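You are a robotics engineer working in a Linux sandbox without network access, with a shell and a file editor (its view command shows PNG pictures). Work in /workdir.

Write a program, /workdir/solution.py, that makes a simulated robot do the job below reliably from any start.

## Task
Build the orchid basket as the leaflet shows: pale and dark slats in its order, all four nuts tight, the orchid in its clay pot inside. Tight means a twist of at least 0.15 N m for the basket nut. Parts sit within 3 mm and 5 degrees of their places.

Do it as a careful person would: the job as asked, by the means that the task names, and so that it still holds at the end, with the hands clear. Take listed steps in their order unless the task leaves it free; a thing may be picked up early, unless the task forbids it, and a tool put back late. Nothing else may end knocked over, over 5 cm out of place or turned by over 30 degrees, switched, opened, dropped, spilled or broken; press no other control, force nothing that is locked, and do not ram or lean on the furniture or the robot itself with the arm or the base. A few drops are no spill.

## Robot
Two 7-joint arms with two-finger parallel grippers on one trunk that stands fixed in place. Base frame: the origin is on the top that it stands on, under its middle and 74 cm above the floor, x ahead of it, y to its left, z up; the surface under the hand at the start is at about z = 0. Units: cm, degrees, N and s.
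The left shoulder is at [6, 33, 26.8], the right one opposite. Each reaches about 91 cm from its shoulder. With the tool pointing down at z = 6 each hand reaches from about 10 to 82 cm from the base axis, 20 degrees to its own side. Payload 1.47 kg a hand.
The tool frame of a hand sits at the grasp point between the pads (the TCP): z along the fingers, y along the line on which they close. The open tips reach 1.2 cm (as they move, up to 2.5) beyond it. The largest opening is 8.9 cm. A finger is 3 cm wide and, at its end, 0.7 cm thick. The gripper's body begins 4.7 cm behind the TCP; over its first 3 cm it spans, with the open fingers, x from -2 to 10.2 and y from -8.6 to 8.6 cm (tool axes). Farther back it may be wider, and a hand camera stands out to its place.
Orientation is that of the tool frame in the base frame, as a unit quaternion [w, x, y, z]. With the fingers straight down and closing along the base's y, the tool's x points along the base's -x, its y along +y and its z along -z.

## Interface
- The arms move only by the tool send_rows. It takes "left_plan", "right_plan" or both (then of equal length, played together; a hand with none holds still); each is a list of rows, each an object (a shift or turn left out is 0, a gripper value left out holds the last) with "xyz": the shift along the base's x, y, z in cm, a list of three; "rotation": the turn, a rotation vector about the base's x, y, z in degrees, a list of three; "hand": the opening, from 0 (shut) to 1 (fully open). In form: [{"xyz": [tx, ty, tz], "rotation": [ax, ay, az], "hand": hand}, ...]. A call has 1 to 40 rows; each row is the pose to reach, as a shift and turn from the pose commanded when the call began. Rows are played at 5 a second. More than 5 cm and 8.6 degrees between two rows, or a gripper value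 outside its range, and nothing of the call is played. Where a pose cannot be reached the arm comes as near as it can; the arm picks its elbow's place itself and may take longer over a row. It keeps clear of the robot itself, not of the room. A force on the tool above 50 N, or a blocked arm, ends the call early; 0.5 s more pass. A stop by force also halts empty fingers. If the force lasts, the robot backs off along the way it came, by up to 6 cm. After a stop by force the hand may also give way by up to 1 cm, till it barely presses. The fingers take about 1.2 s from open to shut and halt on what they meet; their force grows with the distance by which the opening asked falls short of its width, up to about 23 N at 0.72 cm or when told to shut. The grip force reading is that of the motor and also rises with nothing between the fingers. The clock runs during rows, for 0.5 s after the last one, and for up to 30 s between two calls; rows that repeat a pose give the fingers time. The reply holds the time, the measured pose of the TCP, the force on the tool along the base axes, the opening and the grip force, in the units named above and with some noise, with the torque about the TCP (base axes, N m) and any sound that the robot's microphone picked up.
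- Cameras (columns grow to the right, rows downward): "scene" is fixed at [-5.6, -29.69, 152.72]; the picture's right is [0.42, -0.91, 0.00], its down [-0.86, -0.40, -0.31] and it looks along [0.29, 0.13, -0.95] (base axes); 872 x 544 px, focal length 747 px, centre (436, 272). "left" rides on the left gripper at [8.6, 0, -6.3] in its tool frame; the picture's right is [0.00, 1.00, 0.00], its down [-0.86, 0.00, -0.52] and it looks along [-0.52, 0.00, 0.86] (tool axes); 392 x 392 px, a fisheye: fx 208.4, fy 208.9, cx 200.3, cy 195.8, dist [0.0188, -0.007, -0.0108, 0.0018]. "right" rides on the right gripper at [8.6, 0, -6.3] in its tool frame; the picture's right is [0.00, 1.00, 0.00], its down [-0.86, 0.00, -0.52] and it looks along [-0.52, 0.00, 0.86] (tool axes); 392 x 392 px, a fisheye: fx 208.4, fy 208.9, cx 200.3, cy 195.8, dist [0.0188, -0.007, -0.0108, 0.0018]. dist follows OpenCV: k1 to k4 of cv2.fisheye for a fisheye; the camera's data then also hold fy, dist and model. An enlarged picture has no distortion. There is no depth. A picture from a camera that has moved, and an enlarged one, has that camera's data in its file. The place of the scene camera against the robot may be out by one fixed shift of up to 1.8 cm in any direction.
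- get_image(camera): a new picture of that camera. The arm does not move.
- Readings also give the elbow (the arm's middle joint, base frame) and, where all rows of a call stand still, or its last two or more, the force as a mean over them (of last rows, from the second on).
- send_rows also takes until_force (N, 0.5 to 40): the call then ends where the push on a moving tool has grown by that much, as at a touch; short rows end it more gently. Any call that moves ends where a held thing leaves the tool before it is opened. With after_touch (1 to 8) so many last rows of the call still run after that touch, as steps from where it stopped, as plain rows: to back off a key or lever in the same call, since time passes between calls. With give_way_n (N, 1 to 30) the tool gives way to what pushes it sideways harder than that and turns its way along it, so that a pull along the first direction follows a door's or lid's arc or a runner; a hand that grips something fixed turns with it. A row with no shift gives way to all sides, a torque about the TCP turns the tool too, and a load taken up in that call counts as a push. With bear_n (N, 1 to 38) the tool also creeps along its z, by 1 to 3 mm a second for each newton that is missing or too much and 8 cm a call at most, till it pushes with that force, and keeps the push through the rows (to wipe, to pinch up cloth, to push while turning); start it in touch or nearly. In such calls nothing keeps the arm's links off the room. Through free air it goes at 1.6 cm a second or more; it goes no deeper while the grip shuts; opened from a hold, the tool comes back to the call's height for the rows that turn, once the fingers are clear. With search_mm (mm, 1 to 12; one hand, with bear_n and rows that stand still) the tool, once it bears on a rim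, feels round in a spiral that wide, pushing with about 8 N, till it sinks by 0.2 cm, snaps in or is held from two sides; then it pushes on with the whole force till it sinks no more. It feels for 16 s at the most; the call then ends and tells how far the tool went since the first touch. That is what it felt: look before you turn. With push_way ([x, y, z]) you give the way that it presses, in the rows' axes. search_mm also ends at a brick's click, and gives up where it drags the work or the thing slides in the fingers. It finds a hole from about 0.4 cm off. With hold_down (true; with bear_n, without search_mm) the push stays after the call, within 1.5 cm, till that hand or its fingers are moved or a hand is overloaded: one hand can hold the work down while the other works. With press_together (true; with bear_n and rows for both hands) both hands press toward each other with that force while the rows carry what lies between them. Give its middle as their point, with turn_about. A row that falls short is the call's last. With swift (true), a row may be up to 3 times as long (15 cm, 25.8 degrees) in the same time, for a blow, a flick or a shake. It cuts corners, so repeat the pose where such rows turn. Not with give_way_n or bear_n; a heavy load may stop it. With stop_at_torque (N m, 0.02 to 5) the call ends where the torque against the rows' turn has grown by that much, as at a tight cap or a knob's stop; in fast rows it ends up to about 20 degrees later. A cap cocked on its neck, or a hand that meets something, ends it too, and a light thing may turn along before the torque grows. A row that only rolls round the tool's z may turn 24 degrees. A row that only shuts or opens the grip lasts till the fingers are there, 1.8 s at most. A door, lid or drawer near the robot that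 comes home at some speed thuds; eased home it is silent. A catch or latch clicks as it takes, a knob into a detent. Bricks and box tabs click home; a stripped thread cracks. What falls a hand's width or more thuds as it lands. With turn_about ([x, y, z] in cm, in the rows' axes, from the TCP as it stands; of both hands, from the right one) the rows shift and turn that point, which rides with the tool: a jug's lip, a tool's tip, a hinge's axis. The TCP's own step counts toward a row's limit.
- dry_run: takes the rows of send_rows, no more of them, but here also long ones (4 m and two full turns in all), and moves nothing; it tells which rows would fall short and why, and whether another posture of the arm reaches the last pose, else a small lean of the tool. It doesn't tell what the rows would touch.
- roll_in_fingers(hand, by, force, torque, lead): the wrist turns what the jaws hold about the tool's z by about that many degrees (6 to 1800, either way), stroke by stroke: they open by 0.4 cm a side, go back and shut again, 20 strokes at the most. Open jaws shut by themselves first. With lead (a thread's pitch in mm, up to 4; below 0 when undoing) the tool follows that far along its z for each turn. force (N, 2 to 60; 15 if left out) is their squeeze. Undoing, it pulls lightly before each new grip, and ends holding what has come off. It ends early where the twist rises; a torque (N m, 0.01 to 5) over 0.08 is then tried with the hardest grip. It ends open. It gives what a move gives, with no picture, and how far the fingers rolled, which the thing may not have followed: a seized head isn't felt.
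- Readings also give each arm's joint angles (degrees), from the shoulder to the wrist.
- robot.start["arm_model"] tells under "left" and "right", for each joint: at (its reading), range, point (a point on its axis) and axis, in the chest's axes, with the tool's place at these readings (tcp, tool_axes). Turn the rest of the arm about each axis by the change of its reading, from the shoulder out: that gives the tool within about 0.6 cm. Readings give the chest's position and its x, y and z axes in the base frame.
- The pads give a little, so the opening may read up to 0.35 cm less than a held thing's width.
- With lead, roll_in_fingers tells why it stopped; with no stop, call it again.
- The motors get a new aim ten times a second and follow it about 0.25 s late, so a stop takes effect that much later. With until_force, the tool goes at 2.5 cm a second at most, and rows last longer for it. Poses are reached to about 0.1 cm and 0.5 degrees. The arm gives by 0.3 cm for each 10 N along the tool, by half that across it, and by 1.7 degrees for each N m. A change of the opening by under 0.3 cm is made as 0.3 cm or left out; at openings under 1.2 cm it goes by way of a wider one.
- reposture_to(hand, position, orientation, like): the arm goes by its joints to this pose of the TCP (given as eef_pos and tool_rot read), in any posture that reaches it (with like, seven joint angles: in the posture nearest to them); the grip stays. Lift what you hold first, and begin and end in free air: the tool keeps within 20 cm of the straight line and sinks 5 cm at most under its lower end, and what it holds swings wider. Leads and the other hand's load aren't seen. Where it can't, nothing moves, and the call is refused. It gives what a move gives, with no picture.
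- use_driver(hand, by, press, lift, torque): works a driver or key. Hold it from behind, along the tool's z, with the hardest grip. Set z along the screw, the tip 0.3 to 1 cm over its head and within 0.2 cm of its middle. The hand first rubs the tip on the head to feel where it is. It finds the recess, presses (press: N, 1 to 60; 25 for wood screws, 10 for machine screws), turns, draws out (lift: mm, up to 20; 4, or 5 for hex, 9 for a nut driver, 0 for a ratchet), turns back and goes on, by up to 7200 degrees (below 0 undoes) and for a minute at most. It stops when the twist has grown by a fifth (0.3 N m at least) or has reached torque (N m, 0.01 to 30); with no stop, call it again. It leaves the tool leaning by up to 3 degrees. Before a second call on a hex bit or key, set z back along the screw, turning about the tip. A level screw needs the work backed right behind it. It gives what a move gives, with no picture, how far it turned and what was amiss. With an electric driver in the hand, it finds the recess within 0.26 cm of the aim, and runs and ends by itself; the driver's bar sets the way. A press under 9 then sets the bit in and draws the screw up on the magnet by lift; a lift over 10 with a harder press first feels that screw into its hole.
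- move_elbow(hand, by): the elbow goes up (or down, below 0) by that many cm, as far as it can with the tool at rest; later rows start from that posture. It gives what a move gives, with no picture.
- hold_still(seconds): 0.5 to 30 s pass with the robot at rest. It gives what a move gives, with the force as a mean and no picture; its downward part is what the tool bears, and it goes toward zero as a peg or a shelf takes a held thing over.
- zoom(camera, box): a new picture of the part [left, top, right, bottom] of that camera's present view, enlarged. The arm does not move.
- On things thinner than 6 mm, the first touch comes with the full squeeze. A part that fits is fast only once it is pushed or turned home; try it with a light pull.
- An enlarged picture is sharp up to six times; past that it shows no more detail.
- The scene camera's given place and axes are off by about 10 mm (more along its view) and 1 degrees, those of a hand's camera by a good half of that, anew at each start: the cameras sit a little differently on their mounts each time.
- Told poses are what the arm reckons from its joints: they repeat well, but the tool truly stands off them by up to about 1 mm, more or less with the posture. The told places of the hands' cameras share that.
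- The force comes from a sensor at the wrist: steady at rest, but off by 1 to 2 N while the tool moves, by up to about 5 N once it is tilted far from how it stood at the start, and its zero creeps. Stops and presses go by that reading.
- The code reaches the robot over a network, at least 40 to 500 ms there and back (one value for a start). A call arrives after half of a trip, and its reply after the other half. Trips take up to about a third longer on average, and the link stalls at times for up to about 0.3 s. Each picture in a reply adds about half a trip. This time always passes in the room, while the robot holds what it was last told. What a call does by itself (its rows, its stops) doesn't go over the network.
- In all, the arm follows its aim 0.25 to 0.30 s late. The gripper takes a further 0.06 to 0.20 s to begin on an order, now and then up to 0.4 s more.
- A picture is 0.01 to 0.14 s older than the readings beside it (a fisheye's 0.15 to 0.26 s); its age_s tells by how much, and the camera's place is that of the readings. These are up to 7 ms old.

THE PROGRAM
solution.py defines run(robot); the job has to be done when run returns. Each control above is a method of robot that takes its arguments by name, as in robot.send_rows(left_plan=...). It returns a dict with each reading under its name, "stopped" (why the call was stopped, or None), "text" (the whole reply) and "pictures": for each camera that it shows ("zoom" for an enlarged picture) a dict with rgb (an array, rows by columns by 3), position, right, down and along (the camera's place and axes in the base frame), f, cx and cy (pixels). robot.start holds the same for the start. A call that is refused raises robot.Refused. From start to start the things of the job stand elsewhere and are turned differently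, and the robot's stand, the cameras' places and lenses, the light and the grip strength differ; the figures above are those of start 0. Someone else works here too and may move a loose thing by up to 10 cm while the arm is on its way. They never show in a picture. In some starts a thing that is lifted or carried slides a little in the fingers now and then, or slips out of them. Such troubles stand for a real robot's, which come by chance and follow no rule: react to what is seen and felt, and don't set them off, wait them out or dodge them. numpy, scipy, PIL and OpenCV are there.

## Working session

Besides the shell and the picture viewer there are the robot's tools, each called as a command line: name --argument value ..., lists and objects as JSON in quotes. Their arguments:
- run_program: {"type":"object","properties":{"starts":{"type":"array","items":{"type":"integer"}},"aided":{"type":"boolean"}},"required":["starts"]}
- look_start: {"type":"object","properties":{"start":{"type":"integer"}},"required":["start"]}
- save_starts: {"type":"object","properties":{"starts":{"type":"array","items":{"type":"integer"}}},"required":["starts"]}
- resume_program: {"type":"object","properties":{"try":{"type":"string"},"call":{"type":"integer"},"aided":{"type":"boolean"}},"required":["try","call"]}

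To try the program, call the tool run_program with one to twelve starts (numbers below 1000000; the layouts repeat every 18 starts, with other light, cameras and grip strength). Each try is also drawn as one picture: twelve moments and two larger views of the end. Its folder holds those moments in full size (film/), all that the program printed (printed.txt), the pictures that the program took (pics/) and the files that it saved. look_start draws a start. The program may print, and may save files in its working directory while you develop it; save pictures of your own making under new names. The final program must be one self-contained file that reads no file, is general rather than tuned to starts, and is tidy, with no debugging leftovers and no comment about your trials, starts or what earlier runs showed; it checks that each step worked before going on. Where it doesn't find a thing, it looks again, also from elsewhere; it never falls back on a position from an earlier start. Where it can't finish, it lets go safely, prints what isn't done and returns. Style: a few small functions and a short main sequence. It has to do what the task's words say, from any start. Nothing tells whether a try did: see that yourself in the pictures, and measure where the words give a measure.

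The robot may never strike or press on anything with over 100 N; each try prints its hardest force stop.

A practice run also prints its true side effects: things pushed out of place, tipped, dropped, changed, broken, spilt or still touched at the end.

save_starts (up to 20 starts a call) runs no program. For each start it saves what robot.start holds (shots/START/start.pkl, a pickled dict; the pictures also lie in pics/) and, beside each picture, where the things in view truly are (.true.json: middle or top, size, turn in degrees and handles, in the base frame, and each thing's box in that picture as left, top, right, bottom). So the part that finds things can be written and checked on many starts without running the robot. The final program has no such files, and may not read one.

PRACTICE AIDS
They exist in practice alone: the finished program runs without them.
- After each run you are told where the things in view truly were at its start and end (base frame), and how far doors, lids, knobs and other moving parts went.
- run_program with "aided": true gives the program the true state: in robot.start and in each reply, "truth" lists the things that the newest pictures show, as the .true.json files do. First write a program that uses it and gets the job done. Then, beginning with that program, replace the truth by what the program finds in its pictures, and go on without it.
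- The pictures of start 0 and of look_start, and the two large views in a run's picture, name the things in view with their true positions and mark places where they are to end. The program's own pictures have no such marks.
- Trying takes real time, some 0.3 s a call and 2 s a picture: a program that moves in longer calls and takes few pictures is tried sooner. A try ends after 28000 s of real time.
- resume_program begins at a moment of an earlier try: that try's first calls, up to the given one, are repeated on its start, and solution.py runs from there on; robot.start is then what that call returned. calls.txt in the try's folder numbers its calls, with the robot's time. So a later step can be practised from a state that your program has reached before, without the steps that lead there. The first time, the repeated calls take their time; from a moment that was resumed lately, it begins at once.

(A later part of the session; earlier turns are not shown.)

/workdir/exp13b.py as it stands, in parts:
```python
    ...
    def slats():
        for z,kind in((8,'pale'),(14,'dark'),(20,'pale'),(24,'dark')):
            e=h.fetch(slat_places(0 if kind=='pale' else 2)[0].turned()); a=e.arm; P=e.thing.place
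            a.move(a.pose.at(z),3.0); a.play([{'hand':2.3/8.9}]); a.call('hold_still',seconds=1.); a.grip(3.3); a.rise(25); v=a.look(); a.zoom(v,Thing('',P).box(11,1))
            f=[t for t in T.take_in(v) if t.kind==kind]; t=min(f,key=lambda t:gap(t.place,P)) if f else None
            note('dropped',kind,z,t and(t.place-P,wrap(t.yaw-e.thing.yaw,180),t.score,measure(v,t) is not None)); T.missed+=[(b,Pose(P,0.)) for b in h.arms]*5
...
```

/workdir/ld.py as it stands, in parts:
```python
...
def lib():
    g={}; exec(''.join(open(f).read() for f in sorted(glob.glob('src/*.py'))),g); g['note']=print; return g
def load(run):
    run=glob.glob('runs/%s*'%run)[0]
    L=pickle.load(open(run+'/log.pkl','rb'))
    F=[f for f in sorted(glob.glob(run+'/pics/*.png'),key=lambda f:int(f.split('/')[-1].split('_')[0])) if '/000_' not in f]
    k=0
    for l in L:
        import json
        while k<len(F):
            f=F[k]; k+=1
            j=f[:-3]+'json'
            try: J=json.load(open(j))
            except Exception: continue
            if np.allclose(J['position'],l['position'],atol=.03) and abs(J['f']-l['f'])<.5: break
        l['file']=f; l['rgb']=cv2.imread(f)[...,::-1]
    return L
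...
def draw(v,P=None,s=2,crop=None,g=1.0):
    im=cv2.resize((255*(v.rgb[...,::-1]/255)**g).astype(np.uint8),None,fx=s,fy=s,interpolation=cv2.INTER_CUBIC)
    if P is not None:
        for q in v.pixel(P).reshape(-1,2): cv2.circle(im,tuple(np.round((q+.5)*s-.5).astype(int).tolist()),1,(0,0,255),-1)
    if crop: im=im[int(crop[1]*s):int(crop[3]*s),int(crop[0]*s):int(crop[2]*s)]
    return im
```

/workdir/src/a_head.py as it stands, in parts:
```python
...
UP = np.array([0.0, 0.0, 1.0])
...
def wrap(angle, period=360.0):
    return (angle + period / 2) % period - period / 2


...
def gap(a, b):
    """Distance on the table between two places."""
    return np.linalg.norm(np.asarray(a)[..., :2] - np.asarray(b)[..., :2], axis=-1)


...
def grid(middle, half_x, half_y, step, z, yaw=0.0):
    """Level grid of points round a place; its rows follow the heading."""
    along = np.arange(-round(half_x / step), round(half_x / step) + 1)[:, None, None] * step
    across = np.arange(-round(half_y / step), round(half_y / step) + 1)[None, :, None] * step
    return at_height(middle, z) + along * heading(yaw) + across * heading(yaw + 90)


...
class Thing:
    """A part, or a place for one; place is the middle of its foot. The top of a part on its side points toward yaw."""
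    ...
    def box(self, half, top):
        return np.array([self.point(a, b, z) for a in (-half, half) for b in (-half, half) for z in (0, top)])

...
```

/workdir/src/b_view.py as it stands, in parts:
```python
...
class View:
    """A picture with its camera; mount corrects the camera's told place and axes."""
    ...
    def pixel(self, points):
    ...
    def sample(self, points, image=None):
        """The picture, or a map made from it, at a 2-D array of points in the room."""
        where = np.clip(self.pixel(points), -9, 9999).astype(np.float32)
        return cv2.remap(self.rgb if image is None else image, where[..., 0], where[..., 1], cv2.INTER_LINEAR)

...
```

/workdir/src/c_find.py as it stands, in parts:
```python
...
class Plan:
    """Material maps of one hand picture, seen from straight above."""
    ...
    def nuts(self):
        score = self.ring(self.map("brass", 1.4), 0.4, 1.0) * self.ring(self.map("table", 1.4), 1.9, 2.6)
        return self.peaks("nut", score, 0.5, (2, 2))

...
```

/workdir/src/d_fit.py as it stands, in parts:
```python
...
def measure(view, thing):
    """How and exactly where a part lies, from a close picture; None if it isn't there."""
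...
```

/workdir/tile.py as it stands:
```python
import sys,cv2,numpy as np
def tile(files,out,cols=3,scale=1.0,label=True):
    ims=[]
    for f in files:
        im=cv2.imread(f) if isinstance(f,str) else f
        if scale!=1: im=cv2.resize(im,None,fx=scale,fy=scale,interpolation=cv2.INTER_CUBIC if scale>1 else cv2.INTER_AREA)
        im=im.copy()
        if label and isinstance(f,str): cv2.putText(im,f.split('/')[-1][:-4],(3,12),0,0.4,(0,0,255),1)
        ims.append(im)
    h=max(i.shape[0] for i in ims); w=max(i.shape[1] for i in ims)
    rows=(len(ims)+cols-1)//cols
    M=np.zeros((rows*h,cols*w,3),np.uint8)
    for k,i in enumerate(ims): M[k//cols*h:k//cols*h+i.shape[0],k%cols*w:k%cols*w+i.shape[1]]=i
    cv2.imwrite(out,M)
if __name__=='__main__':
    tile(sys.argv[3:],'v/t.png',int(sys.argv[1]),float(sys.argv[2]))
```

```bash
cd /workdir && for s in 46 48 49 52 53; do echo == $s; grep -v "basket \|mount\|grain\|no topple\|pick pale\|pick dark" runs/022_start$s/notes.txt | sed 's/Thing(kind=//; s/place=array//; s/np.float..//g; s/score=//' | cut -c1-150 | awk 'NR>1' | head -48; done
```

```text
== 46
 117 #46    pick pot right [43.27 -3.42  7.2 ] yaw 30.00 tw -8.44 hold 0.00 0.00 cost 20.80 w 5.68 True 
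 122 #47 topple #47 right [ 48.03 -39.21  29.48] yaw 41.6 lean 72.0 tw 50 el [  1.77 -30.2   56.08] F [ 0.2  0.1 -0.6] w 5.68
 132 #48 low True #48 right [ 47.93 -39.18   4.47] yaw 41.6 lean 72.0 tw 50 el [ 19.91 -42.82  51.21] F [ 0.2  0.  -0.4] w 5.68
 140 #52 toppled ['pot on its side', ([ 49.4 , -37.34,   0.  ]), yaw=(220.0), (0.85112554))]
 172 #64    pick pot on its side right [ 47.29 -39.11   3.5 ] yaw -140.00 tw -131.58 hold 2.87 -5.00 cost 34.22 w 5.71 False 
 172 #64    put down pot [ 20.   -15.19   0.  ] 270.00 80.00
 189 #69    at [-0.01  0.07  0.5 ] True
 208 #76    measure [ 19.71 -14.04   7.5 ] 0.77
 222 #82    pick pot right [ 19.71 -14.04   7.2 ] yaw 60.00 tw 5.87 hold 0.00 0.00 cost 21.23 w 5.71 True 
 238 #89    pot seated [-0.04  0.04 -0.01]
 244 #94    pot is at [(array([ 0.1 , -0.03,  0.  ]), (0.9979857))]
 259 #99    nut nut 0.03 1.00
 273 #107    pick nut right [ 41.18 -35.22   3.  ] yaw 0.00 tw 3.62 hold 0.00 0.00 cost 20.26 w 2.41 True 
 273 #107 Not done nut 'NoneType' object has no attribute 'arm'
 273 #107    put down nut [ 41.18 -35.22   0.  ] 0.00 0.00
 284 #109    at [ 0.1   0.   -0.05] True
 325 #130 dropped pale 8 (array([-0.18,  0.79,  0.  ]), (5.757077218061738), (0.9420642), True)
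 358 #146 dropped dark 14 (array([-1.07,  6.05,  0.  ]), (10.547750457250942), (0.89307773), True)
 397 #166 dropped pale 20 (array([-0.39, -0.73,  0.  ]), (4.03222698915647), (0.94450253), True)
 431 #182 dropped dark 24 (array([-0.46,  0.05,  0.  ]), (5.445358091418399), (0.99182475), True)
== 48
 115 #48 STOP 48 send_rows stopped in row 5 (left hand): the held thing left the tool; the commanded pose is now the measured one [51.16, 12.09, 18.93
 117 #49    pick pot left [50.1  14.09  7.45] yaw -60.00 tw -36.77 hold 0.42 -12.00 cost 28.24 w 0.00 True LOST
 146 #61    pick pot on its side left [47.97  4.2   3.5 ] yaw -110.00 tw -75.52 hold 2.87 -5.00 cost 33.14 w 5.68 False 
 146 #61    put down pot [46.    6.95  0.  ] 90.00 80.00
 146 #61 REFUSED left [46.    4.98 29.5 ] 90.00 80.00 it found no way there; nothing moved
 157 #63    at [ 0.03  0.01 -0.34] True
 188 #76    pick pot on its side left [46.54  1.34  3.5 ] yaw -110.00 tw -72.00 hold 2.87 -5.00 cost 33.21 w 5.57 False 
 188 #76    put down pot [46.    6.95  0.  ] 90.00 80.00
 188 #76 REFUSED left [46.    4.98 29.5 ] 90.00 80.00 it found no way there; nothing moved
 199 #78    at [ 0.06 -0.06 -0.26] True
 205 #82    not there 'pot', ([46.  ,  6.95,  0.  ]), yaw=330.0, 1.0)
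 235 #94    pick pot on its side left [46.09 -1.77  3.5 ] yaw -110.00 tw -69.05 hold 2.87 -5.00 cost 34.95 w 5.77 False 
 235 #94    put down pot [46.    6.95  0.  ] 90.00 80.00
 235 #94 REFUSED left [46.    4.98 29.5 ] 90.00 80.00 it found no way there; nothing moved
 246 #96    at [ 0.   -0.04 -0.31] True
 258 #103    not there 'pot', ([46.  ,  6.95,  0.  ]), yaw=390.0, 1.0)
 295 #117    pick pot on its side left [45.39 -5.69  3.5 ] yaw -110.00 tw -65.50 hold 2.87 -5.00 cost 35.02 w 5.57 False 
 295 #117    put down pot [44.    6.95  0.  ] 90.00 80.00
 295 #117 REFUSED left [44.    4.98 29.5 ] 90.00 80.00 it found no way there; nothing moved
 306 #119    at [ 0.04  0.   -0.28] True
 312 #123    not there 'pot', ([44.  ,  6.95,  0.  ]), yaw=300.0, 1.0)
 341 #134    pick pot on its side left [44.8  -8.86  3.5 ] yaw -100.00 tw -52.82 hold 2.87 -5.00 cost 31.50 w 5.68 False 
 341 #134    put down pot [46.    6.95  0.  ] 90.00 80.00
 341 #134 REFUSED left [46.    4.98 29.5 ] 90.00 80.00 it found no way there; nothing moved
 352 #136    at [-0.01 -0.04 -0.27] True
 364 #143    not there 'pot', ([46.  ,  6.95,  0.  ]), yaw=420.0, 1.0)
 388 #152    measure [44.11 -9.59  7.5 ] 0.57
 388 #152    lies otherwise 'pot', ([44.11, -9.59,  0.  ]), yaw=(260.0), (0.856438))
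 405 #160    lies otherwise 'pot on its side', ([44.26, -9.45,  0.  ]), yaw=(260.0), (0.89670783))
 424 #167    measure [45.31 -9.64  7.5 ] 0.53
 424 #167    lies otherwise 'pot', ([45.31, -9.64,  0.  ]), yaw=(260.0), (0.89670783))
 449 #177    measure [44.42 -9.58  7.5 ] 0.60
 449 #177    lies otherwise 'pot', ([44.42, -9.58,  0.  ]), yaw=(260.0), (0.85521466))
 461 #182    lies otherwise 'pot on its side', ([44.28, -9.59,  0.  ]), yaw=(260.0), (0.8950026))
 475 #187    measure [ 44.58 -10.29   7.5 ] 0.53
 475 #187    lies otherwise 'pot', ([ 44.58, -10.29,   0.  ]), yaw=(260.0), (0.8950026))
 512 #203    pick pot on its side left [ 43.48 -12.17   3.5 ] yaw -110.00 tw -59.67 hold 2.87 -5.00 cost 33.33 w 5.63 False 
 512 #203    put down pot [46.    6.95  0.  ] 90.00 80.00
 512 #203 REFUSED left [46.    4.98 29.5 ] 90.00 80.00 it found no way there; nothing moved
 523 #205    at [ 0.06  0.03 -0.25] True
 530 #209    not there 'pot', ([46.  ,  6.95,  0.  ]), yaw=360.0, 1.0)
 557 #217    measure [ 43.69 -12.6    7.5 ] 0.47
 557 #217    lies otherwise 'pot', ([ 43.69, -12.6 ,   0.  ]), yaw=(260.0), (0.8734392))
 568 #222    lies otherwise 'pot on its side', ([ 44.14, -12.89,   0.  ]), yaw=(260.0), (0.9043308))
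 581 #227    measure [ 44.3  -12.96   7.5 ] 0.40
 581 #227    not measured 'pot', ([ 44.72, -12.44,   0.  ]), yaw=30.0, (0.826196))
 606 #235    lies otherwise 'pot on its side', ([ 44.14, -13.02,   0.  ]), yaw=(260.0), (0.8541251))
 635 #246    pick pot on its side right [ 43.51 -16.87   4.17] yaw 80.00 tw 56.74 hold 3.99 40.00 cost 37.81 w 5.60 False 
== 49
 126 #48    pick pot right [44.08 -3.64  7.2 ] yaw 30.00 tw -7.64 hold 0.00 0.00 cost 20.93 w 5.59 True 
 133 #51 topple #51 right [ 39.98 -51.89  29.49] yaw 250.8 lean 72.1 tw -80 el [ 10.01 -32.6   56.31] F [-0.8  0.1 -1.5] w 5.59
 143 #52 low True #52 right [ 40.   -51.92   4.51] yaw 251.0 lean 72.0 tw -80 el [ 26.   -31.83  48.78] F [-0.8  0.4 -1.3] w 5.59
 151 #56 toppled ['pot on its side', ([ 39.32, -54.33,   0.  ]), yaw=(70.0), (0.83661115))]
 185 #69    pick pot on its side right [ 40.38 -51.6    3.5 ] yaw 70.00 tw 98.41 hold 2.87 -5.00 cost 33.01 w 5.59 False 
 185 #69    put down pot [46.   -5.89  0.  ] 300.00 80.00
 205 #74    at [ 0.04 -0.03  0.71] True
 223 #81    measure [45.24 -5.23  7.5 ] 0.67
 234 #86    pick pot right [45.24 -5.23  7.2 ] yaw 30.00 tw -5.29 hold 0.00 0.00 cost 20.93 w 5.56 True 
 252 #94    pot seated [ 0.07  0.02 -0.09]
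 257 #99    pot is at [(array([0.15, 0.07, 0.  ]), (0.9973819))]
 276 #105    nut nut 0.01 1.00
 286 #110    pick nut right [ 46.77 -36.59   3.  ] yaw 30.00 tw 35.03 hold 0.00 0.00 cost 20.24 w 2.47 True 
 289 #111 topple #111 right [39.98 -1.89 25.03] yaw 122.4 lean 71.9 tw 80 el [ 17.   -30.7   54.38] F [-0.7  0.  -0.8] w 2.47
 299 #112 low True #112 right [39.98 -1.89  2.74] yaw 122.4 lean 72.0 tw 80 el [ 28.81 -27.69  45.18] F [-0.5  0.1 -0.9] w 2.47
 306 #116 toppled ['nut', ([38.59, -0.42,  0.  ]), yaw=0.0, (0.839758))]
 322 #121    nut lying 'nut on its side', ([38.8 , -0.83,  0.  ]), yaw=(310.0), (0.85171497))
 322 #121    lies otherwise 'nut on its side', ([38.8 , -0.83,  0.  ]), yaw=(310.0), (0.85171497))
 343 #130    nut nut 0.10 0.60
 343 #130    lies otherwise 'nut', ([39.37, -1.56,  0.  ]), yaw=(310.0), (0.85171497))
 361 #137    nut lying 'nut on its side', ([38.8 , -0.93,  0.  ]), yaw=(310.0), (0.8518101))
 361 #137    lies otherwise 'nut on its side', ([38.8 , -0.93,  0.  ]), yaw=(310.0), (0.8518101))
 361 #137 first None
 386 #146    nut lying 'nut on its side', ([38.91, -0.94,  0.  ]), yaw=(310.0), (0.82892627))
 386 #146    lies otherwise 'nut on its side', ([38.91, -0.94,  0.  ]), yaw=(310.0), (0.82892627))
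 398 #150    nut nut 0.16 0.67
 398 #150    nut nut on its head 0.44 0.67
 398 #150    nut lying 'nut on its side', ([38.77, -0.71,  0.  ]), yaw=(130.0), (0.91915756))
 398 #150    lies otherwise 'nut on its side', ([38.77, -0.71,  0.  ]), yaw=(130.0), (0.91915756))
 418 #157    nut lying 'nut on its side', ([38.85, -0.96,  0.  ]), yaw=(310.0), (0.9154014))
 418 #157    lies otherwise 'nut on its side', ([38.85, -0.96,  0.  ]), yaw=(310.0), (0.9154014))
 446 #167    nut lying 'nut on its side', ([38.94, -0.93,  0.  ]), yaw=(310.0), (0.8243685))
 446 #167    lies otherwise 'nut on its side', ([38.94, -0.93,  0.  ]), yaw=(310.0), (0.8243685))
 459 #171    nut nut 0.02 0.60
 459 #171    lies otherwise 'nut', ([39.41, -1.55,  0.  ]), yaw=(310.0), (0.8243685))
 471 #175    nut lying 'nut on its side', ([38.83, -0.82,  0.  ]), yaw=(310.0), (0.8804008))
 471 #175    lies otherwise 'nut on its side', ([38.83, -0.82,  0.  ]), yaw=(310.0), (0.8804008))
 489 #181    nut lying 'nut on its side', ([38.88, -0.96,  0.  ]), yaw=(310.0), (0.8265606))
 489 #181    lies otherwise 'nut on its side', ([38.88, -0.96,  0.  ]), yaw=(310.0), (0.8265606))
 502 #185    nut nut 0.13 0.60
 502 #185    lies otherwise 'nut', ([39.41, -1.6 ,  0.  ]), yaw=(310.0), (0.8265606))
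 514 #189    nut lying 'nut on its side', ([38.83, -0.93,  0.  ]), yaw=(290.0), (0.8376435))
 514 #189    lies otherwise 'nut on its side', ([38.83, -0.93,  0.  ]), yaw=(290.0), (0.8376435))
 540 #198    nut lying 'nut on its side', ([38.75, -0.96,  0.  ]), yaw=(310.0), (0.86583287))
 540 #198    lies otherwise 'nut on its side', ([38.75, -0.96,  0.  ]), yaw=(310.0), (0.86583287))
 560 #205    nut nut 0.03 0.47
 560 #205    lies otherwise 'nut', ([39.38, -1.56,  0.  ]), yaw=(310.0), (0.86583287))
 578 #212    nut lying 'nut on its side', ([38.79, -1.03,  0.  ]), yaw=(300.0), (0.90259683))
== 52
 101 #43    pick pot left [59.52 15.56  7.2 ] yaw 30.00 tw 48.03 hold 0.00 0.00 cost 23.64 w 5.60 True 
 101 #43    survey []
 163 #70    not there 'pot', ([19.87, 28.62,  0.  ]), yaw=330.0, (0.6871488))
 163 #70    survey []
 240 #103    not there 'pot', ([28.33, 26.14,  0.  ]), yaw=330.0, (0.68839747))
 245 #105    not there 'pot', ([19.18, 34.73,  0.  ]), yaw=0.0, (0.68850434))
 245 #105    survey []
 307 #132 Not done pot no pot part could be picked up
 307 #132    put down pot [59.52 15.56  0.  ] 30.00 0.00
 325 #136    at [ 0.02  0.   -0.22] True
 350 #146    nut nut 0.01 0.90
 359 #151 STOP 151 send_rows stopped in row 8 (right hand): the held thing left the tool; the commanded pose is now the measured one [27.99, 35.32, 34
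 359 #151    pick nut right [ 46.67 -42.03   3.  ] yaw 0.00 tw 12.50 hold 0.00 0.00 cost 20.28 w 0.00 True LOST
 376 #157    nut nut 0.03 0.97
 388 #164    pick nut right [ 45.88 -51.19   3.  ] yaw -30.00 tw -5.51 hold 0.00 0.00 cost 20.38 w 2.48 True 
 388 #164 Not done nut 'NoneType' object has no attribute 'arm'
 388 #164    put down nut [ 45.88 -51.19   0.  ] 330.00 0.00
 398 #166    at [-0.05  0.03  0.04] True
 443 #190 dropped pale 8 (array([-0.43, -0.19,  0.  ]), (1.140489647058999), (0.94705516), True)
 477 #207 dropped dark 14 (array([-0.09, -0.04,  0.  ]), (0.7895025198440919), (0.9874721), True)
 511 #220    put down pale [48.   -5.11  0.  ] 270.00 0.00
 524 #223    at [ 0.03 -0.07 -0.03] True
 564 #245 dropped pale 20 (array([ 2.81, -0.68,  0.  ]), (6.067594170456317), (0.9285313), True)
 599 #262 dropped dark 24 (array([-0.06,  0.02,  0.  ]), (0.44849645752857725), (0.9884145), True)
== 53
 111 #47    pick pot left [47.27 27.6   7.2 ] yaw 0.00 tw 7.46 hold 0.00 0.00 cost 20.72 w 5.72 True 
 115 #48 topple #48 left [44.    8.9  29.47] yaw 47.7 lean 71.9 tw 80 el [10.3  25.6  55.31] F [-0.1  0.3 -1.4] w 5.72
 125 #49 low True #49 left [44.02  8.91  4.51] yaw 47.7 lean 72.3 tw 80 el [17.1  13.79 46.6 ] F [-0.3  0.1 -1.3] w 5.72
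 132 #53 toppled ['pot on its side', ([43.81, 12.07,  0.  ]), yaw=(230.0), (0.8409226))]
 163 #65    pick pot on its side left [41.34  9.91  3.81] yaw -140.00 tw -106.83 hold 3.38 -20.00 cost 32.20 w 5.69 False 
 163 #65    put down pot [42.    4.92  0.  ] 30.00 65.00
 180 #69    at [-0.01  0.01  1.03] True
 196 #76    measure [41.04  4.57  7.5 ] 0.67
 207 #81    pick pot left [41.04  4.57  7.2 ] yaw -30.00 tw 9.06 hold 0.00 0.00 cost 20.89 w 5.65 True 
 223 #89    pot seated [ 0.08 -0.03  0.03]
 227 #94    pot is at [(array([ 0.08, -0.03,  0.  ]), (0.9967487))]
 245 #100    nut nut 0.02 0.97
 255 #106    pick nut left [ 46.98 -11.13   3.  ] yaw -60.00 tw -12.88 hold 0.00 0.00 cost 21.35 w 2.48 True 
 261 #108 topple #108 left [36.02 52.96 25.02] yaw -46.5 lean 71.8 tw -80 el [ 7.28 36.9  56.29] F [ 0.  -0.1 -0.5] w 2.48
 270 #109 low True #109 left [35.99 52.92  2.76] yaw -46.5 lean 71.8 tw -80 el [14.   51.71 48.52] F [-0.1  0.  -0.2] w 2.48
 277 #113 toppled ['nut', ([37.06, 51.83,  0.  ]), yaw=0.0, (0.88255614))]
 293 #117    nut nut 0.18 0.47
 293 #117    nut nut on its head 0.10 0.33
 293 #117    nut lying 'nut on its side', ([37.04, 51.97,  0.  ]), yaw=(140.0), (0.90462095))
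 293 #117    lies otherwise 'nut on its side', ([37.04, 51.97,  0.  ]), yaw=(140.0), (0.90462095))
 304 #121    nut nut 0.10 0.80
 304 #121    lies otherwise 'nut', ([36.38, 52.61,  0.  ]), yaw=(140.0), (0.90462095))
 314 #125    nut nut 0.02 0.40
 314 #125    nut nut on its head 0.17 0.30
 314 #125    nut lying 'nut on its side', ([37.  , 51.96,  0.  ]), yaw=(140.0), (0.9195516))
 314 #125    lies otherwise 'nut on its side', ([37.  , 51.96,  0.  ]), yaw=(140.0), (0.9195516))
 314 #125 first None
 329 #131    nut nut 0.06 0.40
 329 #131    nut nut on its head 0.16 0.73
 329 #131    nut lying 'nut on its side', ([37.01, 51.95,  0.  ]), yaw=(140.0), (0.9083231))
 329 #131    lies otherwise 'nut on its side', ([37.01, 51.95,  0.  ]), yaw=(140.0), (0.9083231))
 340 #135    nut nut 0.17 0.67
 340 #135    nut nut on its head 0.16 0.57
 340 #135    nut lying 'nut on its side', ([37.17, 51.83,  0.  ]), yaw=(320.0), (0.9198063))
 340 #135    lies otherwise 'nut on its side', ([37.17, 51.83,  0.  ]), yaw=(320.0), (0.9198063))
 340 #135    no plan 'nut on its side', ([37.  , 51.96,  0.  ]), yaw=(140.0), (0.9195516))
 340 #135    survey ['nut on its side', ([37.17, 51.83,  0.  ]), yaw=(320.0), (0.9198063))]
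 393 #159    survey []
 492 #197    nut lying 'nut on its side', ([37.07, 51.96,  0.  ]), yaw=(130.0), (0.90822107))
 492 #197    lies otherwise 'nut on its side', ([37.07, 51.96,  0.  ]), yaw=(130.0), (0.90822107))
 503 #201    nut nut 0.15 0.80
 503 #201    nut nut on its head 0.20 0.33
 503 #201    nut lying 'nut on its side', ([37.15, 51.87,  0.  ]), yaw=(310.0), (0.92719424))
 503 #201    lies otherwise 'nut on its side', ([37.15, 51.87,  0.  ]), yaw=(310.0), (0.92719424))
 503 #201    no plan 'nut', ([37.16, 51.87,  0.  ]), yaw=60.0, (0.9369437))
 503 #201    survey ['nut on its side', ([37.15, 51.87,  0.  ]), yaw=(310.0), (0.92719424))]
 593 #234    nut lying 'nut on its side', ([37.07, 51.95,  0.  ]), yaw=(140.0), (0.9242065))
 593 #234    lies otherwise 'nut on its side', ([37.07, 51.95,  0.  ]), yaw=(140.0), (0.9242065))
```

```bash
cd /workdir && cat > t27.py <<'E'
from ld import *
from tile import tile
g=lib(); globals().update(g); g['note']=lambda *a:None
ims=[]
for run in ('022_start43','022_start49','022_start53'):
    L=load(run); k=0
    for l in L:
        if 'dist' not in l or not(l['tag'].startswith(('examine')) and l['pos'][2]<16 and abs(l['width']-3.8)<.2): continue
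        v=View(l,l['mount']); N=[n for n in Plan(v).nuts() if gap(n.place,l['pos'])<6]
        if not N: print(run[-7:],l['n'],'none'); continue
        k+=1
        if k>9: break
        n=min(N,key=lambda n:gap(n.place,l['pos'])); m=measure(v,n)
        q=v.pixel(n.place+UP); im=draw(v,None,4,(q[0]-20,q[1]-20,q[0]+20,q[1]+20)) if min(q)>20 and max(q)<370 else np.zeros((160,160,3),np.uint8)
        im=cv2.resize(im,(160,160)); cv2.putText(im,'%s %d'%(run[-2:],l['n']),(2,12),0,.4,(255,255,255)); cv2.putText(im,str(m and m.kind),(2,152),0,.45,(255,255,255)); ims.append(im)
tile(ims,'v.png',9)
E
python3 t27.py
```

```text
(no output)
```

View /workdir/v.png

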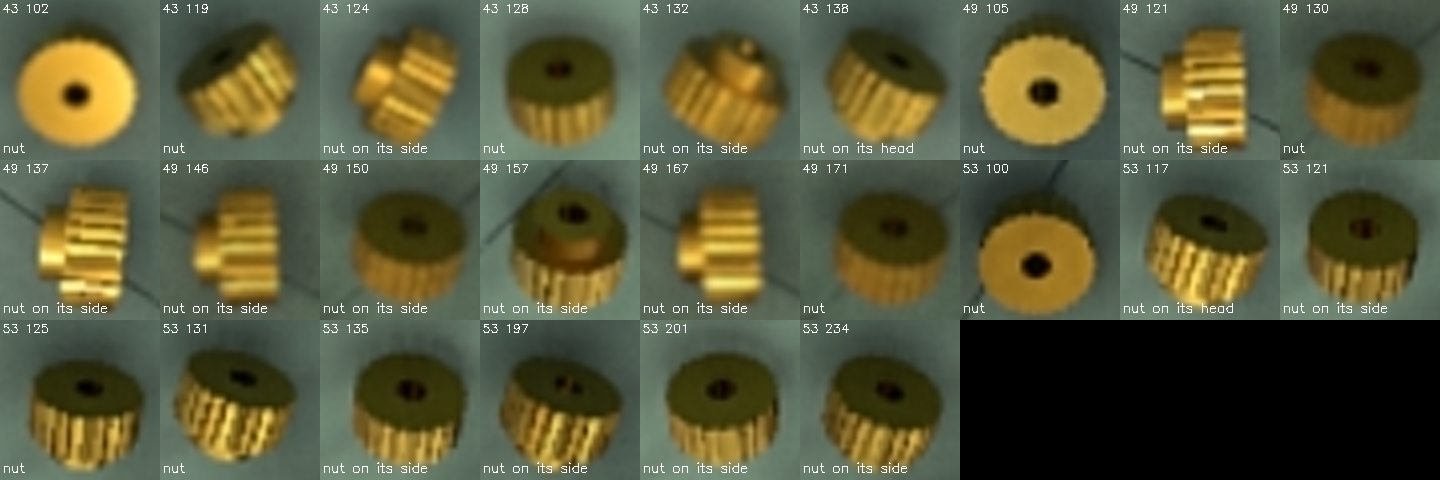

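```bash
cd /workdir && cat > t28.py <<'E'
from ld import *
from tile import tile
g=lib(); globals().update(g); g['note']=lambda *a:None
ims=[]
for run in sorted(glob.glob('runs/022*')):
    L=load(run[5:]); seen={}
    for l in L:
        if 'dist' not in l or not l['truth']: continue
        for t in l['truth']:
            if 'slat' in t['name'] and .8<t['centre'][2]<3 and gap(t['centre'],l['position'])<22 and l['width']>2.5:
                v=View(l,l['mount']); c=np.array(t['centre']); q=v.pixel(c)
                if min(q)<30 or q[0]>360 or q[1]>225: continue
                P=Plan(v); pk=P.peaks; P.peaks=lambda k,s,least,a,y=None:pk(k,s,.3,a,y)
                S=[s for s in P.slats(t['name'].split()[0]) if gap(s.place,c)<3]
                print(run[-2:],l['n'],t['name'][:4],c,'z%.0f d%.0f'%(l['position'][2],gap(c,l['position'])),[(round(float(s.score),2),(s.place-c)[:2],round(wrap(s.yaw-t['yaw'],180))) for s in S])
                k=tuple(c.round()); seen[k]=seen.get(k,0)+1
                if seen[k]<=1:
                    im=cv2.resize(v.sample(grid(c,12,12,.1,c[2]))[...,::-1].astype(np.uint8),(240,240)); cv2.putText(im,'%s %d'%(run[-2:],l['n']),(2,12),0,.4,(255,255,255)); ims.append(im)
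tile(ims,'v.png',5)
E
python3 t28.py
```

```text
26 291 dark [ 36.6 -15.8   1. ] z31 d9 [(0.89, array([-0.39,  0.04]), 1)]
26 326 dark [ 52.7 -67.6   1. ] z31 d19 [(0.9, array([ 0.02, -0.34]), 0)]
36 219 dark [ 57.7 -14.4   1. ] z31 d12 [(0.61, array([ 0.23, -0.35]), 1)]
36 236 pale [26.2 16.1  1.7] z31 d19 [(0.54, array([-0.39,  0.86]), 9)]
42 228 dark [ 33.8 -45.3   1. ] z30 d9 [(0.9, array([-0.44, -0.13]), -1)]
43 206 pale [26.7 52.2  1. ] z31 d14 [(0.84, array([ 0.28, -0.4 ]), -1)]
43 208 pale [26.7 52.2  1. ] z17 d14 [(0.56, array([-2.56,  0.33]), 3)]
43 222 pale [26.7 52.2  1. ] z31 d14 [(0.84, array([-0.13, -0.3 ]), -1)]
43 222 pale [30.8 61.1  1. ] z31 d9 [(0.61, array([ 0.27, -0.2 ]), -2)]
48 321 pale [20.8  4.3  1. ] z31 d10 [(0.8, array([0.24, 0.09]), 2)]
48 324 pale [20.8  4.3  1. ] z31 d20 [(0.56, array([ 1.35, -1.16]), 2)]
48 338 pale [20.8  4.3  1. ] z31 d20 [(0.63, array([ 1.08, -0.84]), 2)]
```

View /workdir/v.png

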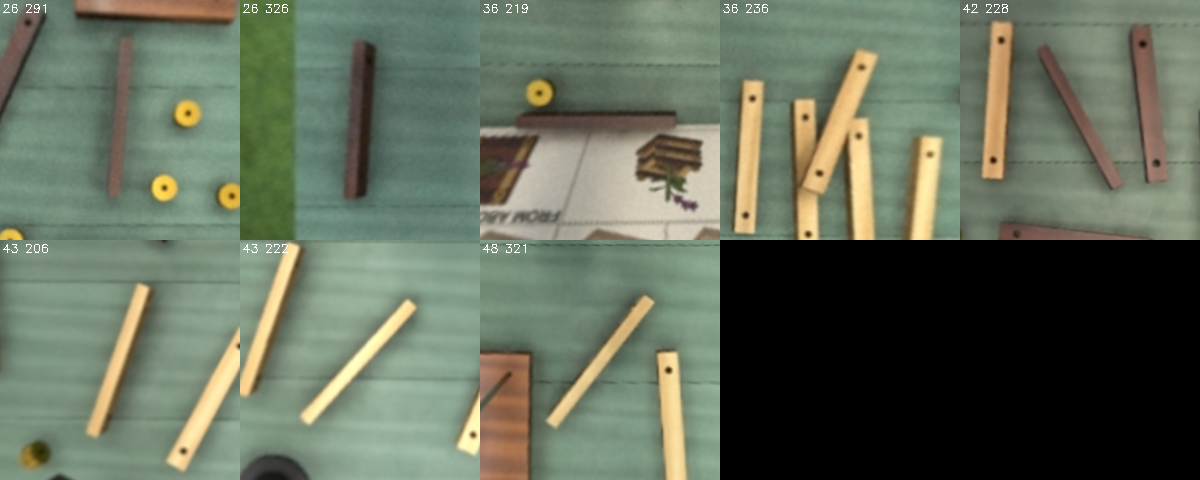

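```bash
cd /workdir && cat > t29.py <<'E'
from ld import *
import sys
g=lib(); globals().update(g); g['note']=lambda *a:None
for run in sorted(glob.glob('runs/022*'))[int(sys.argv[1])::2]:
    L=[l for l in load(run[5:]) if 'dist' in l and l['truth'] and l['tag'].startswith('survey') and l['n']<30]; D=[]; T=[t for l in L for t in l['truth']]
    F=[t for t in T if 'floor' in t['name']][0]; B=Thing('',np.array(F['centre']),F['yaw'])
    for l in L:
        P=Plan(View(l,l['mount'])); pk=P.peaks; P.peaks=lambda k,s,least,a,y=None:pk(k,s,.4,a,y); P.hidden=[B.box(8.5,1.7)]
        D+=[(s,l['n'],gap(s.place,P.middle)) for k in('pale','dark') for s in P.slats(k)]
    good=[s for s,n,d in D if s.score>.75]
    print(run[-2:],[(n,s.kind,s.place[:2].round().tolist(),round(float(s.score),2),round(d)) for s,n,d in D if not any(q.kind==s.kind and gap(q.place,s.place)<2 for q in good)])
E
python3 t29.py 0 & python3 t29.py 1; wait
```

```text
26 [(5, 'pale', [25.0, 9.0], 0.41, 6), (5, 'dark', [48.0, 34.0], 0.45, 31), (7, 'pale', [29.0, 11.0], 0.56, 21), (7, 'pale', [28.0, 1.0], 0.49, 23), (9, 'pale', [29.0, 11.0], 0.5, 28), (9, 'pale', [28.0, 1.0], 0.44, 37), (9, 'dark', [62.0, 1.0], 0.41, 31), (11, 'dark', [49.0, 18.0], 0.55, 22), (17, 'pale', [29.0, 11.0], 0.54, 28), (17, 'pale', [29.0, 0.0], 0.48, 23), (17, 'pale', [31.0, 9.0], 0.41, 26), (19, 'pale', [28.0, 0.0], 0.43, 37), (19, 'pale', [28.0, -52.0], 0.42, 31), (19, 'dark', [30.0, -46.0], 0.71, 25), (25, 'dark', [30.0, -47.0], 0.68, 19), (27, 'pale', [29.0, -52.0], 0.44, 22), (27, 'dark', [30.0, -47.0], 0.69, 23), (27, 'dark', [35.0, -29.0], 0.57, 33), (29, 'dark', [35.0, -29.0], 0.56, 31)]
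40 [(5, 'pale', [21.0, 14.0], 0.42, 11), (5, 'pale', [25.0, 9.0], 0.41, 5), (5, 'dark', [38.0, -18.0], 0.6, 28), (5, 'dark', [51.0, 29.0], 0.4, 29), (7, 'pale', [27.0, 34.0], 0.47, 33), (7, 'pale', [28.0, 12.0], 0.41, 21), (7, 'dark', [38.0, -18.0], 0.6, 29), (7, 'dark', [38.0, 33.0], 0.44, 26), (9, 'pale', [29.0, 12.0], 0.48, 27), (9, 'dark', [37.0, 13.0], 0.49, 21), (9, 'dark', [32.0, 50.0], 0.42, 26), (11, 'dark', [13.0, 50.0], 0.42, 26), (11, 'dark', [52.0, 13.0], 0.4, 28), (17, 'pale', [29.0, 12.0], 0.45, 29), (19, 'dark', [31.0, -44.0], 0.45, 22), (21, 'dark', [21.0, -43.0], 0.48, 16), (21, 'dark', [31.0, -44.0], 0.47, 14), (21, 'dark', [25.0, -43.0], 0.44, 14), (23, 'dark', [21.0, -43.0], 0.5, 9), (23, 'dark', [31.0, -44.0], 0.45, 3), (25, 'dark', [31.0, -44.0], 0.45, 18), (25, 'dark', [62.0, -75.0], 0.41, 32)]
43 [(6, 'dark', [21.0, -10.0], 0.46, 20), (6, 'dark', [30.0, 0.0], 0.43, 8), (6, 'dark', [28.0, -4.0], 0.42, 13), (6, 'dark', [23.0, 1.0], 0.41, 11), (8, 'dark', [29.0, 8.0], 0.63, 20), (8, 'dark', [28.0, 3.0], 0.49, 22), (8, 'dark', [30.0, 0.0], 0.44, 20), (8, 'dark', [30.0, -4.0], 0.43, 23), (10, 'pale', [29.0, 51.0], 0.58, 30), (10, 'dark', [29.0, 8.0], 0.61, 29), (10, 'dark', [27.0, 3.0], 0.51, 34), (10, 'dark', [30.0, 1.0], 0.42, 34), (12, 'pale', [34.0, 59.0], 0.46, 30), (12, 'dark', [9.0, 58.0], 0.64, 35), (14, 'dark', [10.0, 58.0], 0.68, 22), (14, 'dark', [50.0, 63.0], 0.55, 24), (16, 'pale', [29.0, 51.0], 0.62, 20), (18, 'pale', [29.0, 51.0], 0.53, 25), (18, 'dark', [35.0, 52.0], 0.47, 20), (20, 'dark', [10.0, 58.0], 0.65, 22), (20, 'dark', [50.0, 51.0], 0.53, 25), (23, 'dark', [21.0, -10.0], 0.44, 10), (23, 'dark', [30.0, 0.0], 0.42, 10), (23, 'dark', [23.0, 1.0], 0.42, 13), (23, 'dark', [30.0, -4.0], 0.41, 5), (25, 'dark', [29.0, 8.0], 0.53, 27),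 (27, 'dark', [31.0, 0.0], 0.44, 33), (27, 'dark', [31.0, -5.0], 0.42, 29), (29, 'dark', [20.0, -10.0], 0.45, 20), (29, 'dark', [23.0, 0.0], 0.43, 28), (29, 'dark', [26.0, 0.0], 0.42, 27), (29, 'dark', [31.0, -5.0], 0.41, 22)]
48 [(9, 'dark', [39.0, 36.0], 0.48, 12), (15, 'dark', [40.0, 23.0], 0.46, 22), (19, 'pale', [36.0, 21.0], 0.41, 31), (19, 'dark', [35.0, -26.0], 0.43, 17), (19, 'dark', [24.0, -26.0], 0.43, 18), (21, 'pale', [36.0, 21.0], 0.41, 33), (21, 'dark', [29.0, -29.0], 0.53, 28), (21, 'dark', [35.0, -26.0], 0.43, 21), (23, 'pale', [49.0, -40.0], 0.4, 10), (23, 'dark', [29.0, -29.0], 0.51, 20), (23, 'dark', [35.0, -26.0], 0.42, 14), (25, 'dark', [35.0, -26.0], 0.42, 7), (25, 'dark', [24.0, -26.0], 0.42, 7), (27, 'pale', [54.0, -38.0], 0.48, 25), (27, 'pale', [49.0, -41.0], 0.41, 20), (27, 'dark', [35.0, -26.0], 0.43, 21), (27, 'dark', [25.0, -26.0], 0.41, 21), (29, 'pale', [49.0, -40.0], 0.42, 7), (29, 'dark', [29.0, -29.0], 0.54, 27), (29, 'dark', [35.0, -26.0], 0.42, 25)]
52 [(5, 'pale', [33.0, 14.0], 0.4, 5), (7, 'pale', [33.0, 14.0], 0.43, 17), (7, 'pale', [33.0, 9.0], 0.4, 17), (9, 'dark', [41.0, 13.0], 0.44, 19), (9, 'dark', [31.0, 50.0], 0.43, 26), (15, 'dark', [31.0, -31.0], 0.43, 22), (17, 'dark', [31.0, -31.0], 0.44, 29), (19, 'dark', [31.0, -31.0], 0.42, 19), (21, 'dark', [31.0, -31.0], 0.41, 1), (23, 'dark', [50.0, -21.0], 0.46, 32), (23, 'dark', [13.0, -76.0], 0.43, 34), (23, 'dark', [31.0, -32.0], 0.41, 15), (25, 'dark', [32.0, -76.0], 0.42, 34), (25, 'dark', [31.0, -32.0], 0.42, 24)]
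36 [(5, 'pale', [23.0, 36.0], 0.66, 28), (7, 'dark', [45.0, 34.0], 0.45, 26), (9, 'dark', [46.0, 18.0], 0.53, 12), (15, 'dark', [39.0, -39.0], 0.41, 30), (17, 'dark', [30.0, -27.0], 0.52, 27), (19, 'dark', [30.0, -27.0], 0.5, 21), (23, 'dark', [49.0, -19.0], 0.43, 33), (23, 'dark', [13.0, -76.0], 0.43, 34), (25, 'dark', [30.0, -27.0], 0.51, 29), (25, 'dark', [33.0, -76.0], 0.44, 34), (25, 'dark', [50.0, -19.0], 0.43, 28)]
42 [(5, 'pale', [23.0, 7.0], 0.42, 7), (5, 'dark', [26.0, 38.0], 0.52, 29), (7, 'pale', [27.0, 11.0], 0.45, 22), (7, 'dark', [42.0, 34.0], 0.42, 26), (9, 'pale', [27.0, 11.0], 0.46, 29), (9, 'dark', [42.0, 18.0], 0.54, 14), (9, 'dark', [61.0, 1.0], 0.42, 32), (9, 'dark', [31.0, 50.0], 0.41, 27), (14, 'dark', [42.0, -35.0], 0.42, 28), (14, 'dark', [31.0, -35.0], 0.41, 26), (16, 'pale', [30.0, -0.0], 0.65, 21), (16, 'pale', [29.0, 19.0], 0.53, 34), (16, 'pale', [28.0, 11.0], 0.4, 29), (16, 'dark', [42.0, -34.0], 0.44, 27), (18, 'dark', [42.0, -34.0], 0.41, 9), (20, 'dark', [42.0, -34.0], 0.41, 12), (22, 'dark', [41.0, -34.0], 0.42, 16), (24, 'dark', [42.0, -34.0], 0.42, 14)]
46 [(5, 'pale', [35.0, 9.0], 0.43, 4), (5, 'pale', [25.0, 18.0], 0.42, 11), (5, 'pale', [32.0, 18.0], 0.42, 10), (7, 'pale', [29.0, -4.0], 0.55, 25), (7, 'pale', [35.0, 9.0], 0.41, 15), (7, 'pale', [31.0, 18.0], 0.41, 21), (9, 'dark', [50.0, 20.0], 0.49, 10), (11, 'pale', [25.0, 18.0], 0.42, 13), (17, 'pale', [29.0, -4.0], 0.55, 21), (17, 'dark', [30.0, -33.0], 0.69, 31), (19, 'pale', [29.0, -4.0], 0.62, 33), (19, 'dark', [30.0, -42.0], 0.69, 23), (19, 'dark', [30.0, -33.0], 0.67, 19), (25, 'dark', [30.0, -33.0], 0.68, 23), (25, 'dark', [30.0, -42.0], 0.68, 19), (27, 'dark', [30.0, -33.0], 0.68, 32), (27, 'dark', [30.0, -42.0], 0.66, 26)]
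49 [(5, 'pale', [33.0, 14.0], 0.42, 5), (5, 'pale', [34.0, 24.0], 0.42, 15), (7, 'pale', [28.0, 27.0], 0.52, 28), (7, 'pale', [27.0, 37.0], 0.46, 36), (7, 'pale', [33.0, 14.0], 0.42, 17), (9, 'pale', [28.0, 27.0], 0.49, 21), (9, 'pale', [27.0, 37.0], 0.42, 23), (9, 'pale', [34.0, 24.0], 0.41, 17), (9, 'dark', [50.0, 23.0], 0.53, 7), (11, 'pale', [34.0, 24.0], 0.43, 7), (13, 'pale', [34.0, 24.0], 0.4, 15), (15, 'pale', [28.0, 27.0], 0.49, 24), (15, 'pale', [27.0, 37.0], 0.42, 22), (15, 'dark', [50.0, 17.0], 0.53, 22), (15, 'dark', [31.0, 55.0], 0.43, 25), (18, 'dark', [35.0, -35.0], 0.44, 26), (20, 'dark', [34.0, -35.0], 0.44, 29), (22, 'pale', [29.0, -47.0], 0.5, 28), (28, 'pale', [29.0, -47.0], 0.52, 20), (28, 'dark', [34.0, -35.0], 0.44, 18)]
53 [(6, 'dark', [32.0, -5.0], 0.46, 14), (6, 'dark', [25.0, -5.0], 0.45, 15), (6, 'dark', [21.0, -9.0], 0.42, 21), (6, 'dark', [28.0, -0.0], 0.4, 10), (8, 'dark', [30.0, -3.0], 0.58, 24), (8, 'dark', [29.0, 8.0], 0.53, 21), (8, 'dark', [29.0, 2.0], 0.5, 22), (10, 'pale', [37.0, 44.0], 0.42, 19), (10, 'dark', [29.0, 8.0], 0.58, 31), (10, 'dark', [29.0, 2.0], 0.57, 35), (12, 'pale', [38.0, 44.0], 0.44, 16), (14, 'pale', [37.0, 44.0], 0.45, 9), (14, 'pale', [20.0, 48.0], 0.42, 12), (14, 'dark', [53.0, 62.0], 0.52, 25), (16, 'pale', [37.0, 44.0], 0.41, 15), (16, 'dark', [38.0, 63.0], 0.42, 18), (18, 'dark', [38.0, 50.0], 0.52, 22), (20, 'pale', [38.0, 44.0], 0.41, 24), (20, 'pale', [20.0, 48.0], 0.4, 23), (20, 'dark', [53.0, 50.0], 0.44, 28), (23, 'dark', [25.0, -5.0], 0.44, 7), (23, 'dark', [33.0, -5.0], 0.43, 5), (23, 'dark', [25.0, -0.0], 0.4, 10), (25, 'dark', [29.0, -3.0], 0.64, 21), (25, 'dark', [28.0, 7.0], 0.58, 26), (25, 'dark', [28.0, 2.0], 0.58, 23), (25, 'dark', [31.0, -5.0], 0.45, 19), (27, 'dark', [29.0, -3.0], 0.64, 31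), (27, 'dark', [28.0, 2.0], 0.59, 35), (27, 'dark', [33.0, -5.0], 0.47, 26), (29, 'dark', [25.0, -5.0], 0.47, 21), (29, 'dark', [32.0, -5.0], 0.46, 21)]
```

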